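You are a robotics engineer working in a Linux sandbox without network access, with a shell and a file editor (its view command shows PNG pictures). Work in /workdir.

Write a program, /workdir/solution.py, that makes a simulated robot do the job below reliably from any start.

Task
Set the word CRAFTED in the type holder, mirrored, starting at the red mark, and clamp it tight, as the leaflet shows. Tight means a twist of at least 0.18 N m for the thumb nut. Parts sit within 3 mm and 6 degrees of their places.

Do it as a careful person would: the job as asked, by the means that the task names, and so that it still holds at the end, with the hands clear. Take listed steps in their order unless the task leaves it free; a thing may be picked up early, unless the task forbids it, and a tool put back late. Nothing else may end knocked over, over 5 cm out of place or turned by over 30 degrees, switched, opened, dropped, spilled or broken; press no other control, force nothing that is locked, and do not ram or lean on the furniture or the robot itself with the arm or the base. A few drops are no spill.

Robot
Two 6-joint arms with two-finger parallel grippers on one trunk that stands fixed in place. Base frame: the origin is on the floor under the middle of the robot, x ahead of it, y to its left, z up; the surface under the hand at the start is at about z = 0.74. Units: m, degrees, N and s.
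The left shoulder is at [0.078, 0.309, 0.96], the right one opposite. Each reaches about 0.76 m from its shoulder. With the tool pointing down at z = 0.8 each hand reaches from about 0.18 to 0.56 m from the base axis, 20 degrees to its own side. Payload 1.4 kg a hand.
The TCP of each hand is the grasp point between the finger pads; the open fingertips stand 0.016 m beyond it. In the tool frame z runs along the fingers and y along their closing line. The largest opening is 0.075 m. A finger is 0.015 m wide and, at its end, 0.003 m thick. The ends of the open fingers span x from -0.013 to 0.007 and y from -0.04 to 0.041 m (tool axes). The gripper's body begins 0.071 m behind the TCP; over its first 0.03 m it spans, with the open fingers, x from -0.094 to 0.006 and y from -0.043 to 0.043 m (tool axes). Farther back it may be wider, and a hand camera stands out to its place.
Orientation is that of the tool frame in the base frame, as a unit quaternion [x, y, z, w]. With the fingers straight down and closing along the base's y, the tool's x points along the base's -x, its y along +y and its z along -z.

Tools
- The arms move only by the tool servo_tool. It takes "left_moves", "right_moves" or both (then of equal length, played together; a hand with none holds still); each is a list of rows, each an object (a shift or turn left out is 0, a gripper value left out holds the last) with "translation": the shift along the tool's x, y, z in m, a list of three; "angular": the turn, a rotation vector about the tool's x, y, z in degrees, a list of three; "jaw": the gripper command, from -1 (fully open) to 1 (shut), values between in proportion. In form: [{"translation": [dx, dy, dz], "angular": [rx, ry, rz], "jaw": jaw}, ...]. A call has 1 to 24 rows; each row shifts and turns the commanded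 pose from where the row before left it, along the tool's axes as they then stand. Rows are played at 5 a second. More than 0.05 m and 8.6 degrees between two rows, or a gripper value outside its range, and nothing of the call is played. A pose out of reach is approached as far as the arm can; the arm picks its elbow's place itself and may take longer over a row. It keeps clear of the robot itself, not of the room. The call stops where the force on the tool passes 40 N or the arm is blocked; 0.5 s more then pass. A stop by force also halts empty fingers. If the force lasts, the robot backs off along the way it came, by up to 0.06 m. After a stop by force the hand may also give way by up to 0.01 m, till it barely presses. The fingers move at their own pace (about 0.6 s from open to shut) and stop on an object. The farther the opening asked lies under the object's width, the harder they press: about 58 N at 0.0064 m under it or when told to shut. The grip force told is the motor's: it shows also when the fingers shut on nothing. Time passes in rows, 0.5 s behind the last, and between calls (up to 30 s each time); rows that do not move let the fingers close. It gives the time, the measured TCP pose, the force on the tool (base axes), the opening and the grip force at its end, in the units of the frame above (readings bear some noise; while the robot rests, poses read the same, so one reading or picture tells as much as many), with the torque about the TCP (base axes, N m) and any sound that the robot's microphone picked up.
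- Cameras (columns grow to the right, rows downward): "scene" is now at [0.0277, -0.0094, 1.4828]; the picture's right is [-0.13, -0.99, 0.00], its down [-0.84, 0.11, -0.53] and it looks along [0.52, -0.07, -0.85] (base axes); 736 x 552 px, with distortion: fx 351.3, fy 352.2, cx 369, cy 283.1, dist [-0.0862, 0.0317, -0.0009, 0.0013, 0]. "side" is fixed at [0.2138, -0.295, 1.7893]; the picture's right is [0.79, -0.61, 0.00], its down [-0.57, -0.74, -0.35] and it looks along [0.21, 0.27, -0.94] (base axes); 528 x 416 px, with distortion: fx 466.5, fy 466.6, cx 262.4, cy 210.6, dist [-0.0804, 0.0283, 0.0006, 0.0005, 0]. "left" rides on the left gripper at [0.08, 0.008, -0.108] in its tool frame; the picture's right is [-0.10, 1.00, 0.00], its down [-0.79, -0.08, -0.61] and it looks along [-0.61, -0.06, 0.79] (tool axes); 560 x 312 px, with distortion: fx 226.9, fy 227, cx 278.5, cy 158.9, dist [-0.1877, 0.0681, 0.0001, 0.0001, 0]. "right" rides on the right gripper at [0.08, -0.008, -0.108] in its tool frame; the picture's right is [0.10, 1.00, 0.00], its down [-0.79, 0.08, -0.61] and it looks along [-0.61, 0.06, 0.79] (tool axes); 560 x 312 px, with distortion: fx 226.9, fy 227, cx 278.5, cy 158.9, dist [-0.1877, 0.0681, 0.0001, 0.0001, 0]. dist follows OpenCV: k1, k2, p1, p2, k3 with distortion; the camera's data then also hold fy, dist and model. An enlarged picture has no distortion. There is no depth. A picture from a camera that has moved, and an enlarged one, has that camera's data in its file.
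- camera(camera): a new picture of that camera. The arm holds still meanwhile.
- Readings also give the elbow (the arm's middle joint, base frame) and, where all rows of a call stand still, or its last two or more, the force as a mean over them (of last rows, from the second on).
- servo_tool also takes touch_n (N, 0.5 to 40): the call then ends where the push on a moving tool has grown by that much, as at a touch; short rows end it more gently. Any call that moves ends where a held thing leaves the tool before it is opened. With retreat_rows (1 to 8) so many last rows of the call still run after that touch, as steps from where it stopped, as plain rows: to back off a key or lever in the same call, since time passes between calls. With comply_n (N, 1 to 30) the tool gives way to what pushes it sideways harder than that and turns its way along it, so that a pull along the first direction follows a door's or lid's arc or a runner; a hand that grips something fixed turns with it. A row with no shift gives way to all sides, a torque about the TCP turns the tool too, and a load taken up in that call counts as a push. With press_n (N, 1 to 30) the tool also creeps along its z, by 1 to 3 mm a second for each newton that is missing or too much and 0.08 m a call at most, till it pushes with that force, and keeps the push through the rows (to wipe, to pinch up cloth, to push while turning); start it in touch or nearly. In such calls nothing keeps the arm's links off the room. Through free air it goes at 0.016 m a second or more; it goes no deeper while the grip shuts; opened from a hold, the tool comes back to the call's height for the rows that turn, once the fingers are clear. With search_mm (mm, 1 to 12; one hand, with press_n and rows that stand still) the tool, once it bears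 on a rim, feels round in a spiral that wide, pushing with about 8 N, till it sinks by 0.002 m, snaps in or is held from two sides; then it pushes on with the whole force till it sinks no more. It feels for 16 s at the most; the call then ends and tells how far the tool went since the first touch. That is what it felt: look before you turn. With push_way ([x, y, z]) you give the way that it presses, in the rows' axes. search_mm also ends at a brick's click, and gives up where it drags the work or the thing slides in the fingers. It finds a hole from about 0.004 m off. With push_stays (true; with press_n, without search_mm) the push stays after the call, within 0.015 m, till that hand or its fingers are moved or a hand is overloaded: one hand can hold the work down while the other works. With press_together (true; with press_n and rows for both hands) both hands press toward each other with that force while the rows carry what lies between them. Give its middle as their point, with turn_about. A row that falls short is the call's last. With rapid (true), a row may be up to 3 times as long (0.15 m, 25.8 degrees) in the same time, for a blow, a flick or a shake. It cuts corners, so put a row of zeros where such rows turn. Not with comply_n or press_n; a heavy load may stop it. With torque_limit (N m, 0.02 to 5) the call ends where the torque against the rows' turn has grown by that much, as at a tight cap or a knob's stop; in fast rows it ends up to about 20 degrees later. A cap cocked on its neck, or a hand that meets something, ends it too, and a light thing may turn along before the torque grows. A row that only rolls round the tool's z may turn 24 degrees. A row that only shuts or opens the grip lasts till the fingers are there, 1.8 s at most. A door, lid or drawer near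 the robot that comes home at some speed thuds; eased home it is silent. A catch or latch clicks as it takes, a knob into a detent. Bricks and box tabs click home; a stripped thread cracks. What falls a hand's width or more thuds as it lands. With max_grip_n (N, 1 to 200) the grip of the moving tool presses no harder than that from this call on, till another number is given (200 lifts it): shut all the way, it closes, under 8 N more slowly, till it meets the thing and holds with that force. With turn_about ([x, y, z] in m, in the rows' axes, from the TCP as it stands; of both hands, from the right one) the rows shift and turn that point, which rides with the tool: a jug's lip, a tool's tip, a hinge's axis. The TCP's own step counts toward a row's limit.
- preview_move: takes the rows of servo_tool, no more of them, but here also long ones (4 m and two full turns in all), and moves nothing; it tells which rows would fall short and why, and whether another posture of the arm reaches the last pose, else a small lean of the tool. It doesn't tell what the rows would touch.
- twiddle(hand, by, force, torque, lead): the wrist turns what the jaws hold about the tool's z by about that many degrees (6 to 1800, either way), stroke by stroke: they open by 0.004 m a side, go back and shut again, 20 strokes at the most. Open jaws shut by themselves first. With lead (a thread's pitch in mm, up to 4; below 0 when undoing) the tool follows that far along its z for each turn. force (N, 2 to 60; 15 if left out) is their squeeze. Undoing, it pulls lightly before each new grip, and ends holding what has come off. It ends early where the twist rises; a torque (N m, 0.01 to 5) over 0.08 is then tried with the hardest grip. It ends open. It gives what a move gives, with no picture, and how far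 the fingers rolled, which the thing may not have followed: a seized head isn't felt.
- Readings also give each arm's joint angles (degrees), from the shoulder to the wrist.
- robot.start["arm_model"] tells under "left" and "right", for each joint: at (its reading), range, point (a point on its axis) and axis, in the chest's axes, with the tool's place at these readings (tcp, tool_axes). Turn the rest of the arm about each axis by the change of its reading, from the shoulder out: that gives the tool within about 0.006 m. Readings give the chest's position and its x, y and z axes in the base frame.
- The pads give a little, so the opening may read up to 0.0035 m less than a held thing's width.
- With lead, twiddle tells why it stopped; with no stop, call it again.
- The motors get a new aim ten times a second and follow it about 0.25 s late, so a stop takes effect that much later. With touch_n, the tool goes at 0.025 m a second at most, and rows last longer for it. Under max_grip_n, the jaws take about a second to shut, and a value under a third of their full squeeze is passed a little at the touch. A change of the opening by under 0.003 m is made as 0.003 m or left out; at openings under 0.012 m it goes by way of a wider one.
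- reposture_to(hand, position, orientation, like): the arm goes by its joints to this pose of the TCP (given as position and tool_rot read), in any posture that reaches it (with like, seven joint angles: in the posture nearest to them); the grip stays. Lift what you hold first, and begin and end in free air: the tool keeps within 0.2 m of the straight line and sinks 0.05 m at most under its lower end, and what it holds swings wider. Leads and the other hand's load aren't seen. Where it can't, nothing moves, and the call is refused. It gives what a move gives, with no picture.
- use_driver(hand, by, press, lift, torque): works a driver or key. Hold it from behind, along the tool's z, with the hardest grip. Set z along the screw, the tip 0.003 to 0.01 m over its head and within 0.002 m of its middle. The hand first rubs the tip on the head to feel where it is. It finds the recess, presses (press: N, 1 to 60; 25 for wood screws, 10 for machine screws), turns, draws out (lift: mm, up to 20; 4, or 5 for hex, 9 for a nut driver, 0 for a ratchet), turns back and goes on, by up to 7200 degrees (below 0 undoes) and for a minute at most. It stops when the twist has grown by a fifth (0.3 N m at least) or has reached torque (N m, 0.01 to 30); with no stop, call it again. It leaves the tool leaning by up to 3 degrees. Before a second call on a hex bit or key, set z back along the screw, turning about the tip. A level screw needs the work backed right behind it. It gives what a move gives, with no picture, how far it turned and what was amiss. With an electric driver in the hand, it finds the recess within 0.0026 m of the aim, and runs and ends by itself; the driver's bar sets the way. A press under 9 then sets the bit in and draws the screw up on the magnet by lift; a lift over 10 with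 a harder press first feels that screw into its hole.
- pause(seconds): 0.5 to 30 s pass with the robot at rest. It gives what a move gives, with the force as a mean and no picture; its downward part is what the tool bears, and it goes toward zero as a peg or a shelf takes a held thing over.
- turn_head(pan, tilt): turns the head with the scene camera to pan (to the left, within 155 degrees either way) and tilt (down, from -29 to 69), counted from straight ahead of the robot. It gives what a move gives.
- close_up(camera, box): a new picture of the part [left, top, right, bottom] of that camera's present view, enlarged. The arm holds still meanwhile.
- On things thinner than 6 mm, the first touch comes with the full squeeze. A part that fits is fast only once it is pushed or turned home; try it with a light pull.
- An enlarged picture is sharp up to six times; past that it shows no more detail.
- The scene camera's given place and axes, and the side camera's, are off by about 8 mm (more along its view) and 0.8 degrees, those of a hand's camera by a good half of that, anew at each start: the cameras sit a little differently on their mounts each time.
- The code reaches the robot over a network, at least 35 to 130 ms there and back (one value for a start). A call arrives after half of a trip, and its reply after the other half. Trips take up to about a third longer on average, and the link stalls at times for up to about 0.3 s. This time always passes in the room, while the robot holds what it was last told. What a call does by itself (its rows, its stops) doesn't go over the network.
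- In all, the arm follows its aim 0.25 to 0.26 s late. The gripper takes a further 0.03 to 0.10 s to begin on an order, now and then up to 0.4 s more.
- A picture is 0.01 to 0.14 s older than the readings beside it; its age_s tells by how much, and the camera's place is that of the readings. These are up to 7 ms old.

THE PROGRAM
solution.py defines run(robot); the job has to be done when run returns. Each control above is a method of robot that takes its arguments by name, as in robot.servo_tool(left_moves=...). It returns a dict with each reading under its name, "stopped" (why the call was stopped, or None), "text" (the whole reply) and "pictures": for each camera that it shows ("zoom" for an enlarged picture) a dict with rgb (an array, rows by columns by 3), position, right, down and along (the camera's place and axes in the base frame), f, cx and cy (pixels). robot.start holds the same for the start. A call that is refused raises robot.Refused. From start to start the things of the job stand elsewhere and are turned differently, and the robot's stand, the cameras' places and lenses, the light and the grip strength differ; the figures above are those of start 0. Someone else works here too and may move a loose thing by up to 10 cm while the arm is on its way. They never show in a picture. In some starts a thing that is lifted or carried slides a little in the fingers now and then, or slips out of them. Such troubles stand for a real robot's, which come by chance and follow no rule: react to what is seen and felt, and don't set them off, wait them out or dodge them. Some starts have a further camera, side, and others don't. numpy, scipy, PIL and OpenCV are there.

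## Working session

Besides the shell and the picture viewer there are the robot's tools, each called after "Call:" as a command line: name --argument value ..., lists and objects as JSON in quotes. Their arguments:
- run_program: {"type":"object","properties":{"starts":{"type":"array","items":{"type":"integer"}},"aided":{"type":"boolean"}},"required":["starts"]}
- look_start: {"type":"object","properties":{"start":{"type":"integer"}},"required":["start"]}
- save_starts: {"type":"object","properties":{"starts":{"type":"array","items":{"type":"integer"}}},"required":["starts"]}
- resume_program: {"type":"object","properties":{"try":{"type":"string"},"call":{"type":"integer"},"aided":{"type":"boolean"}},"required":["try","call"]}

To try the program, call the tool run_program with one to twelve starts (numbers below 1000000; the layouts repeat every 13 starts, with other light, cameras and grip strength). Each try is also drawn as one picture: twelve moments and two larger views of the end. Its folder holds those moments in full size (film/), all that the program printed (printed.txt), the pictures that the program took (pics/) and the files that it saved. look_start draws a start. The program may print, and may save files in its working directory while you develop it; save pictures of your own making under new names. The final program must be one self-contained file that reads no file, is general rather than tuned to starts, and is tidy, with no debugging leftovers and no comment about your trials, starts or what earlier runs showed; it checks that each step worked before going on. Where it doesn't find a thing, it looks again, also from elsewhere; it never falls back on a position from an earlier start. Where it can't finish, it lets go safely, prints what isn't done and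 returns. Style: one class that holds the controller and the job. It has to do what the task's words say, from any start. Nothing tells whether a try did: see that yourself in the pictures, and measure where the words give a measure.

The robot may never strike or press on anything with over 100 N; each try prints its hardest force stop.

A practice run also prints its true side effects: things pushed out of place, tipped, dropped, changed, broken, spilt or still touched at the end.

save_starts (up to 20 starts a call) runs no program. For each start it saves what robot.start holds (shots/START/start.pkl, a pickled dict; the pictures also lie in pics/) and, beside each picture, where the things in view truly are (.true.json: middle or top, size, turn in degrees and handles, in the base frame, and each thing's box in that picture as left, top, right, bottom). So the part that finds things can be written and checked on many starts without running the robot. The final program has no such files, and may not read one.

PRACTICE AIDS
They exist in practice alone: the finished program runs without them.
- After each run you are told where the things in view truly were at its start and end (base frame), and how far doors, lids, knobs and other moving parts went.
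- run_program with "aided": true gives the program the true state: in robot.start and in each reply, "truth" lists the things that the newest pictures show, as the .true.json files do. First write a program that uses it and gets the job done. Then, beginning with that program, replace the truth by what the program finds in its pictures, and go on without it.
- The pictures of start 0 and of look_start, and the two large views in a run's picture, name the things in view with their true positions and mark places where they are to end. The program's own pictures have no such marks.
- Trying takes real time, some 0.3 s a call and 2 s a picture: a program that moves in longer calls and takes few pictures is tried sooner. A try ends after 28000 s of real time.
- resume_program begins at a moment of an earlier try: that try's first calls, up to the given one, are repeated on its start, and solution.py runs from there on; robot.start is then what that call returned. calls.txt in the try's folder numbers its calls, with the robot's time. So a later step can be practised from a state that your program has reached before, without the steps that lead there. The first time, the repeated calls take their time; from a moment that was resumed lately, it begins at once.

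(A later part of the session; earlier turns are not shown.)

```bash
cd /workdir; wc -l src/*.py; cat src/a_geom.py src/b_parts.py
```

```text
   319 src/a_geom.py
   107 src/b_parts.py
   177 src/c_find.py
   204 src/d_arm.py
   329 src/e_job.py
   278 src/f_survey.py
   133 src/g_plan.py
   321 src/h_hands.py
   169 src/z_dev.py
  2037 total
from contextlib import suppress
from functools import cache, lru_cache
from itertools import product
from types import SimpleNamespace as Record

import cv2
import numpy as np
from numpy.lib.stride_tricks import sliding_window_view
from scipy.linalg import block_diag
from scipy.ndimage import gaussian_filter1d
from scipy.spatial import ConvexHull
from scipy.spatial.transform import Rotation

MM = 0.001
UP = np.array([0.0, 0.0, 1.0])


# ---------------------------------------------------------------- poses

def pose(p=(0, 0, 0), R=None):
    T = np.eye(4)
    T[:3, 3] = p
    if R is not None:
        T[:3, :3] = R
    return T


def turn(axis, degrees):
    axis = np.eye(3)["xyz".index(axis)] if isinstance(axis, str) else unit(axis)
    return Rotation.from_rotvec(axis * np.radians(degrees)).as_matrix()


def flat(p, yaw):
    return pose(p, turn("z", yaw))


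def inv(T):
    return pose(-T[:3, :3].T @ T[:3, 3], T[:3, :3].T)


def apply(T, points):
    return np.asarray(points, float) @ T[:3, :3].T + T[:3, 3]


def placed(poses, points):
    """The points as each of an array of poses places them."""
    return poses[..., None, :3, 3] + points @ np.swapaxes(poses[..., :3, :3], -1, -2)


def shifted(T, by):
    return pose(by) @ T


def unit(v):
    v = np.asarray(v, float)
    return v / np.maximum(np.linalg.norm(v, axis=-1, keepdims=True), 1e-12)


def wrap(degrees, period=360.0):
    return (degrees + period / 2) % period - period / 2


def heading(v):
    return float(np.degrees(np.arctan2(v[1], v[0])))


def yaw_of(T):
    return heading(T[:3, 0])


def lean_of(T):
    return float(np.degrees(np.arccos(np.clip(T[2, 2], -1, 1))))


def rotvec(R):
    return Rotation.from_matrix(R).as_rotvec()


def gap(A, B):
    """Shift (m) and turn (rad), in the base axes, that lead from pose A to pose B."""
    return np.r_[B[:3, 3] - A[:3, 3], rotvec(B[:3, :3] @ A[:3, :3].T)]


def nudged(T, twist):
    return pose(T[:3, 3] + twist[:3], Rotation.from_rotvec(twist[3:]).as_matrix() @ T[:3, :3])


def apart(A, B):
    """Distance in the table's plane between two poses or points."""
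    a, b = (np.asarray(v)[:2, 3] if np.ndim(v) == 2 else np.asarray(v)[:2] for v in (A, B))
    return float(np.linalg.norm(a - b))


# ---------------------------------------------------------------- shapes

def slab(x0, x1, y0, y1, z):
    return [(x, y, z) for x in (x0, x1) for y in (y0, y1)]


def box(x0, x1, y0, y1, z0, z1):
    return slab(x0, x1, y0, y1, z0) + slab(x0, x1, y0, y1, z1)


def ring(x, y, z, r, n=24):
    return [(x + r * np.cos(a), y + r * np.sin(a), z) for a in np.arange(n) * 2 * np.pi / n]


def loop(points):
    return [(p, q) for p, q in zip(points, list(points[1:]) + [points[0]])]


def planes_of(corners):
    return np.unique(ConvexHull(np.array(corners, float)).equations.round(6), axis=0) * [1, 1, 1, MM]


def shape(solids, marks=(), step=1.0, tones=None, creases=True, veils=()):
    """A rigid thing made of convex solids (corner lists, mm), with points sampled on its edges.

    Marks are further lines on its surface, veils are solids that only hide what lies behind them.
    Solids of one tone show no edge where they are flush.
    """
    lines = []
    for corners in solids:
        hull = ConvexHull(np.array(corners, float))
        for i, others in enumerate(hull.neighbors):
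            for k, j in enumerate(others):
                if i < j and hull.equations[i, :3] @ hull.equations[j, :3] < 0.9999:
                    lines.append((*hull.points[np.delete(hull.simplices[i], k)], False))
    lines += [(np.array(p, float), np.array(q, float), True) for p, q in marks]
    points, tangents, marked = [], [], []
    for p, q, mark in lines:
        n = int(round(np.linalg.norm(q - p) / step + 0.2 * mark))
        points += [p + (q - p) * (i + 0.5) / n for i in range(n)]
        tangents += [unit(q - p)] * n
        marked += [mark] * n
    hulls = [planes_of(corners) for corners in [*solids, *veils]]
    corners = np.concatenate([np.array(c, float) for c in [*solids, *veils]]) * MM
    return Record(hulls=hulls, tones=tones or [0] * len(hulls), corners=corners, creases=creases,
                  points=np.array(points) * MM, tangents=np.array(tangents), marked=np.array(marked))


def joined(parts):
    """One shape out of several (shape, pose) parts."""
    hulls = [planes @ inv(T) for form, T in parts for planes in form.hulls]
    tones = [tone + 10 * k for k, (form, _) in enumerate(parts) for tone in form.tones]
    columns = zip(*[(apply(T, form.corners), apply(T, form.points), form.tangents @ T[:3, :3].T, form.marked) for form, T in parts])
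    corners, points, tangents, marked = map(np.concatenate, columns)
    return Record(hulls=hulls, tones=tones, corners=corners, creases=True, points=points, tangents=tangents, marked=marked)


def cast(form, T, origin, rays, margin=0.0):
    """Distance, surface normal and tone where each ray first meets the shape."""
    origin, rays = apply(inv(T), origin), rays @ T[:3, :3]
    depth, normal, tone = np.full(len(rays), np.inf), np.zeros((len(rays), 3)), np.full(len(rays), -1)
    for planes, colour in zip(form.hulls, form.tones):
        slope = rays @ planes[:, :3].T
        slope[np.abs(slope) < 1e-9] = 1e-9
        t = -(planes[:, :3] @ origin + planes[:, 3] - margin) / slope
        entries = np.where(slope < 0, t, -np.inf)
        enter, leave = entries.max(1), np.where(slope > 0, t, np.inf).min(1)
        hit = (enter < leave) & (enter > 0) & (enter < depth)
        depth[hit], normal[hit], tone[hit] = enter[hit], planes[entries.argmax(1)[hit], :3], colour
    return depth, normal, tone


# ---------------------------------------------------------------- pictures

def camera_pose(picture):
    axes = np.column_stack([picture[k] for k in ("right", "down", "along")])
    return pose(picture["position"], Rotation.from_matrix(axes).as_matrix())


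def view_of(picture, T):
    """An enlarged picture (no distortion) taken from camera pose T."""
    rgb = np.asarray(picture["rgb"], np.float32)
    soft = cv2.GaussianBlur(np.sqrt(rgb + 6), (0, 0), 0.9)
    gx, gy = (cv2.Sobel(soft, cv2.CV_32F, *order, scale=0.125) for order in ((1, 0), (0, 1)))
    grain = float(np.median(np.sqrt((gx ** 2).sum(2))))
    return Record(rgb=rgb, soft=soft, gx=gx, gy=gy, grain=grain, T=T, f=float(picture["f"]),
                  centre=np.array([picture["cx"], picture["cy"]], float), size=np.array(rgb.shape[1::-1]))


def project(view, points):
    local = apply(inv(view.T), points)
    return view.centre + view.f * local[..., :2] / np.maximum(local[..., 2:], 0.01)


def rays_of(view, pixels):
    xy = (np.asarray(pixels, float) - view.centre) / view.f
    return unit(np.concatenate([xy, np.ones_like(xy[..., :1])], -1)) @ view.T[:3, :3].T


def on_plane(view, pixels, z):
    rays = rays_of(view, pixels)
    return view.T[:3, 3] + rays * (z - view.T[2, 3]) / rays[..., 2:]


def inside(view, pixels, border=2):
    return np.all((pixels > border) & (pixels < view.size - 1 - border), -1)


def sample(image, pixels):
    grid = np.asarray(pixels, np.float32)
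    flat_grid = grid.reshape(len(grid), -1, 2)
    values = cv2.remap(image, flat_grid[..., 0], flat_grid[..., 1], cv2.INTER_LINEAR, borderMode=cv2.BORDER_REPLICATE)
    return values.reshape(grid.shape[:-1] + image.shape[2:])


def edge_pixels(view, T, points, tangents):
    """Pixels of a shape's edge points, and the edges' normals in the picture."""
    world = apply(T, points)
    pixels = project(view, world)
    along = unit(project(view, world + 1e-4 * tangents @ T[:3, :3].T) - pixels)
    return world, pixels, along[:, ::-1] * [-1, 1]


def visible_edges(view, form, T, covers=()):
    """Indices of the edge points that show in the view; covers are (shape, pose) pairs that may hide them."""
    world, pixels, normals = edge_pixels(view, T, form.points, form.tangents)
    keep = np.flatnonzero(inside(view, pixels, 4) & (apply(inv(view.T), world)[:, 2] > 0.03))
    eye = view.T[:3, 3]
    pixels, normals, distance = pixels[keep], normals[keep], np.linalg.norm(world[keep] - eye, axis=1)
    straight = rays_of(view, pixels)
    shows = cast(form, T, eye, straight, -0.03 * MM)[0] > distance - 0.3 * MM
    for other, place in covers:
        shows &= cast(other, place, eye, straight, 0.6 * MM)[0] > distance - 2 * MM
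    (d1, n1, t1), (d2, n2, t2) = (cast(form, T, eye, rays_of(view, pixels + s * normals)) for s in (-0.6, 0.6))
    step = np.abs(np.minimum(d1, 9) - np.minimum(d2, 9)) > 1.5 * MM + 6 * distance / view.f
    differs = (t1 != t2) | form.creases & (((n1 * n2).sum(1) < 0.87) & (t1 >= 0) | step)
    shows &= differs | form.marked[keep]
    return keep[shows][np.sort(np.unique(np.round(pixels[shows] / 2) @ [1, 4096], return_index=True)[1])]


def balance(normals):
    """Weights of edge points that keep one direction from outvoting the others."""
    weights = 1 / (((normals @ normals[::len(normals) // 100 + 1].T) ** 8).mean(1) + 0.1)
    return weights / weights.sum()


def edge_strength(view, pixels, normals):
    """From 0 to 1: how clearly the picture has an edge of that direction at each pixel."""
    gx, gy = sample(view.gx, pixels), sample(view.gy, pixels)
    nx, ny = (normals[:, k].reshape((-1,) + (1,) * (gx.ndim - 1)) for k in (0, 1))
    across, along = ((gx * nx + gy * ny) ** 2).sum(-1), ((gy * nx - gx * ny) ** 2).sum(-1)
    return across / (across + 6 * along + (3.5 * view.grain + 0.04) ** 2) * inside(view, pixels, 1)


def best_shift(view, form, T, covers, reach):
    """Slide the shape's edges over the picture by up to reach (m); gives the score and the moved pose."""
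    chosen = visible_edges(view, form, T, covers)
    if len(chosen) < 12:
        return 0.0, T
    chosen = chosen[::len(chosen) // 250 + 1]
    world, pixels, normals = edge_pixels(view, T, form.points[chosen], form.tangents[chosen])
    scale = np.median(apply(inv(view.T), world)[:, 2]) / view.f
    radius = reach / scale
    offsets = np.linspace(-radius, radius, 2 * min(int(radius / 1.5) + 1, 40) + 1)
    grid = np.stack(np.meshgrid(offsets, offsets), -1)
    score = np.tensordot(balance(normals), edge_strength(view, pixels[:, None, None] + grid, normals), 1)
    score = cv2.GaussianBlur(score.astype(np.float32), (0, 0), 0.8) * (1 - 0.08 * (grid ** 2).sum(-1) / radius ** 2)
    best = np.unravel_index(score.argmax(), score.shape)
    return float(score[best]), shifted(T, view.T[:3, :2] @ grid[best] * scale)


def edge_offsets(view, pixels, normals, reach):
    """For each edge point, how far along its normal the picture's edge lies, and how clear it is."""
    steps = np.arange(-reach - 1, reach + 1.1, 0.5)
    along = normals[:, ::-1] * [1, -1]
    line = pixels[:, None] + normals[:, None] * steps[:, None]
    profile = sum(sample(view.soft, line + k * along[:, None]) for k in (-2, 0, 2)) / 3
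    slope = np.linalg.norm(gaussian_filter1d(profile, 0.8, axis=1, order=1, mode="nearest"), axis=2) * 2
    clear = slope ** 2 / (slope ** 2 + (2.5 * view.grain + 0.03) ** 2)
    peak = (slope[:, 1:-1] >= slope[:, :-2]) & (slope[:, 1:-1] > slope[:, 2:])
    merit = peak * (clear * slope ** 0.3)[:, 1:-1] * np.exp(-0.5 * (steps[1:-1] / (0.6 * reach)) ** 2)
    rows, best = np.arange(len(pixels)), merit.argmax(1) + 1
    before, at, after = (slope[rows, best + k] for k in (-1, 0, 1))
    fine = np.clip(0.5 * (before - after) / np.minimum(before - 2 * at + after, -1e-9), -1, 1)
    return steps[best] + 0.5 * fine, clear[rows, best] * (merit.max(1) > 0)


def refine(sights, T, prior, spread, covers=(), reaches=(8, 6, 4, 3, 2, 2)):
    """Fit a rigid group to the edges in pictures; each sight is a view and its (shape, pose in the group) parts.

    prior is the expected pose and spread its uncertainty: a 6 x 6 covariance of gap(prior, T).
    """
    stiffness = np.linalg.inv(spread)
    support, count, information = 0.0, 0, stiffness
    for round_, reach in enumerate(reaches):
        if round_ % 3 == 0:
            chosen = [(view, form, place, visible_edges(view, form, T @ place, list(covers) + [
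                (other, T @ at) for other, at in parts if at is not place])) for view, parts in sights for form, place in parts]
        rows, offsets, weights, directions = [], [], [], []
        for view, form, place, index in chosen:
            if len(index):
                world, pixels, normals = edge_pixels(view, T @ place, form.points[index], form.tangents[index])
                offset, clear = edge_offsets(view, pixels, normals, reach)
                depth = apply(inv(view.T), world)[:, 2:]
                pull = np.c_[normals * view.f, -((pixels - view.centre) * normals).sum(1)] / depth @ view.T[:3, :3].T
                rows.append(np.c_[pull, np.cross(world - T[:3, 3], pull)])
                offsets.append(offset)
                weights.append(clear)
                directions.append(normals)
        if not rows:
            break
        J, offset, clear, normals = map(np.concatenate, (rows, offsets, weights, directions))
        twist, back = np.zeros(6), gap(T, prior)
        for scale in (1.0, 0.6, 0.4, 0.3, 0.3):
            weight = clear / (1 + ((offset - J @ twist) / (scale * reach)) ** 2) ** 2
            weight *= min(1.0, 150 / len(offset)) / (0.35 * reach) ** 2
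            information = J.T @ (J * weight[:, None]) + stiffness
            twist = np.linalg.solve(information, J.T @ (weight * offset) + stiffness @ back)
        T = nudged(T, twist)
        support, count = float(clear * np.exp(-0.5 * ((offset - J @ twist) / 0.8) ** 2) @ balance(normals)), len(offset)
    return Record(T=T, support=support, count=count, spread=np.linalg.inv(information))


def spread_of(shift, degrees):
    """Covariance of a pose from its uncertainty in place (m) and in turn, each one number or one for each base axis."""
    return np.diag(np.r_[np.broadcast_to(shift, 3), np.radians(np.broadcast_to(degrees, 3))] ** 2)


# ---------------------------------------------------------------- the parts (mm)

TABLE = 0.74
BOARD, RAILS = 0.006, 0.008
WORD = "CRAFTED"
SPACER = "spacer"
ROW = [*WORD, SPACER]
WIDTHS = {"C": 14.7, "R": 15.1, "A": 16.7, "F": 12.1, "T": 14.3, "E": 12.6, "D": 15.8, "P": 13.4, "G": 16.1,
          SPACER: 12.0, "brass": 14.5}
HOLDER_END, HOLDER_TOP, SLOT_END, SLOT_FLOOR, STUD_AT, STUD_TOP = 115.15, 21.5, 58.1, 10.0, 97.2, 36.0
PLATE_SEAT, PLATE_TOP, THREAD_START, NUT_HEIGHT = 22.0, 26.0, 32.0, 11.0


def bend(x, y, rx, ry, start, end, n=9):
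    """Points on a slightly squared ellipse."""
    angles = np.radians(np.linspace(start, end, n))
    c, s = np.cos(angles), np.sin(angles)
    r = (np.abs(c) ** 2.25 + np.abs(s) ** 2.25) ** (-1 / 2.25)
    return list(zip(x + rx * r * c, y + ry * r * s))


def glyph_outlines():
    """The raised faces as they look from above: mirrored. Outlines run anticlockwise, holes clockwise."""
    return {
        "C": [bend(-0.1, 0, 6.2, 6.4, -155, 151, 24) + bend(-0.3, 0, 3.5, 4.3, 146, -150, 18)],
        "G": [bend(0, 0, 7, 6.4, -145, 154, 24) + bend(-0.1, 0, 4.1, 4.3, 150, -135, 18)
              + [(-4.1, -1.8), (-0.6, -1.8), (-0.6, 0.3), (-6.8, 0.3), (-6.8, -3.7)]],
        "R": [[(6.35, -6.3), (6.35, 6.3)] + bend(-1, 2.6, 4.7, 3.7, 90, 248) + [(-6.3, -6.3), (-3, -6.3), (0.3, -1.45), (3.45, -1.45), (3.45, -6.3)],
              [(3.45, 4.15), (3.45, 0.6)] + bend(-0.3, 2.4, 2.4, 1.78, 270, 90, 7)],
        "P": [[(5.5, -6.3), (5.5, 6.3)] + bend(-0.6, 2.22, 4.9, 4.08, 90, 270) + [(2.65, -1.85), (2.65, -6.3)],
              [(2.65, 4.2), (2.65, 0.2)] + bend(-0.1, 2.2, 2.6, 2, 270, 90, 7)],
        "D": [[(6.7, -6.3), (6.7, 6.3)] + bend(0.9, 0, 7.6, 6.3, 90, 270, 13),
              [(3.85, 4.2), (3.85, -4.2)] + bend(0.9, 0, 4.6, 4.2, 270, 90, 11)],
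        "A": [[(7.1, -6.3), (1.7, 6.3), (-1.7, 6.3), (-7.1, -6.3), (-4.2, -6.3), (-2.95, -3.1), (2.95, -3.1), (4.2, -6.3)],
              [(2.2, -1.1), (-2.2, -1.1), (0, 4.3)]],
        "F": [[(4.9, -6.3), (4.9, 6.3), (-4.9, 6.3), (-4.9, 4.2), (2.05, 4.2), (2.05, 0.4), (-4.7, 0.4), (-4.7, -1.7), (2.05, -1.7), (2.05, -6.3)]],
        "E": [[(5.15, -6.3), (5.15, 6.3), (-4.8, 6.3), (-4.8, 4.2), (2.45, 4.2), (2.45, 1.15), (-4.3, 1.15), (-4.3, -0.95), (2.45, -0.95),
               (2.45, -4.2), (-5.15, -4.2), (-5.15, -6.3)]],
        "T": [[(1.45, -6.3), (1.45, 4.2), (5.9, 4.2), (5.9, 6.3), (-5.9, 6.3), (-5.9, 4.2), (-1.45, 4.2), (-1.45, -6.3)]],
    }


GLYPHS = glyph_outlines()


def packed(name):
    """A piece's pose in the holder when the row is pushed up to the red mark."""
    before = sum(WIDTHS[other] for other in ROW[:ROW.index(name)])
    return pose(np.array([SLOT_END - before - WIDTHS[name] / 2, 0, SLOT_FLOOR]) * MM)


@cache
def piece_shape(name, width=None):
    """A letter or the spacer: x along the row, y away from the reader, z up from its foot."""
    x, top = (width or WIDTHS[name]) / 2, 25.0 if name == SPACER else 27.0
    foot = slab(1 - x, x - 1, -9, 9, 0) + box(-x, x, -10, 10, 1, 12)
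    body = box(-x, x, -8, 8, 12, top - 0.8) + slab(0.8 - x, x - 0.8, -7.2, 7.2, top)
    outlines = GLYPHS.get(name, [])
    marks = [line for outline in outlines for line in loop([(u, v, 30) for u, v in outline])]
    veils = [] if name == SPACER else [box(1.4 - x, x - 1.4, -6.2, 6.2, top, 29.6)]
    return shape([foot, body], marks, 0.7, veils=veils)


@cache
def holder_shape():
    """x runs along the slot towards the red mark."""
    solids = [box(-HOLDER_END, HOLDER_END, -30, 30, 2, SLOT_FLOOR)]
    for s in (-1, 1):
        section = ((10.3, SLOT_FLOOR), (10.3, HOLDER_TOP - 1), (11.3, HOLDER_TOP), (30, HOLDER_TOP), (30, SLOT_FLOOR))
        solids += [box(s * SLOT_END, s * HOLDER_END, -30, 30, SLOT_FLOOR, HOLDER_TOP),
                   [(x, s * y, z) for x in (-SLOT_END, SLOT_END) for y, z in section]]
    studs = [ring(x, 0, HOLDER_TOP, 3, 16) + ring(x, 0, STUD_TOP - 0.6, 3, 16) + ring(x, 0, STUD_TOP, 2.4, 16) for x in (-STUD_AT, STUD_AT)]
    seams = loop([(x * HOLDER_END, y * 30, SLOT_FLOOR + 0.4) for x, y in ((-1, -1), (1, -1), (1, 1), (-1, 1))])
    return shape(solids + studs + [box(44, 62, -32, -20.6, 2, 22.6)], seams, 1.5, [0] * 5 + [1, 1, 2])


@cache
def plate_shape():
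    solids = [box(-58.9, 58.9, s * 8.85, s * 19, 0.15, 3.85) for s in (-1, 1)]
    outline = [(58.9, -19), (58.9, 19)] + bend(106.7, 13.5, 5.5, 5.5, 0, 90, 5) + bend(106.7, -13.5, 5.5, 5.5, -90, 0, 5)
    solids += [[(s * x, y, z) for x, y in outline for z in (0.15, 3.85)] for s in (-1, 1)]
    return shape(solids, loop(ring(STUD_AT, 0, 3.9, 3.4, 20)) + loop(ring(-STUD_AT, 0, 3.9, 3.4, 20)), 1.5)


@cache
def nut_shape():
    rings = [ring(0, 0, z, r, 48) for z, r in ((0, 12.4), (0.8, 13.2), (NUT_HEIGHT - 0.8, 13.2), (NUT_HEIGHT, 12.4))]
    return shape([sum(rings, [])], loop(ring(0, 0, NUT_HEIGHT, 4.05, 24)))


@lru_cache(64)
def finger_shape(opening):
    """Both fingers in the tool frame; only their outline near the tips is used for fitting."""
    solids = []
    for s in (-1, 1):
        def section(x, z, inner, outer):
            return [(x, s * (opening / 2 + y), z) for y in (inner, outer)]
        tip = section(4.8, 15, 0.1, 3.1) + section(0, 16.5, 0.1, 3.1) + section(-9.8, 11.65, 0.1, 3.1)
        middle = section(-28.6, -13.7, 0.35, 7.5) + section(6.5, -13.7, 0.35, 7.5)
        root = section(6.5, -30, 4.3, 14.5) + section(-50, -30, 4.3, 14.5)
        solids += [tip + middle, middle + root, root + section(6.5, -71, 5, 25) + section(-90, -71, 5, 25)]
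    form = shape(solids, step=0.7, creases=False)
    near = form.points[:, 2] > -29 * MM
    form.points, form.tangents, form.marked = form.points[near], form.tangents[near], form.marked[near]
    return form
```

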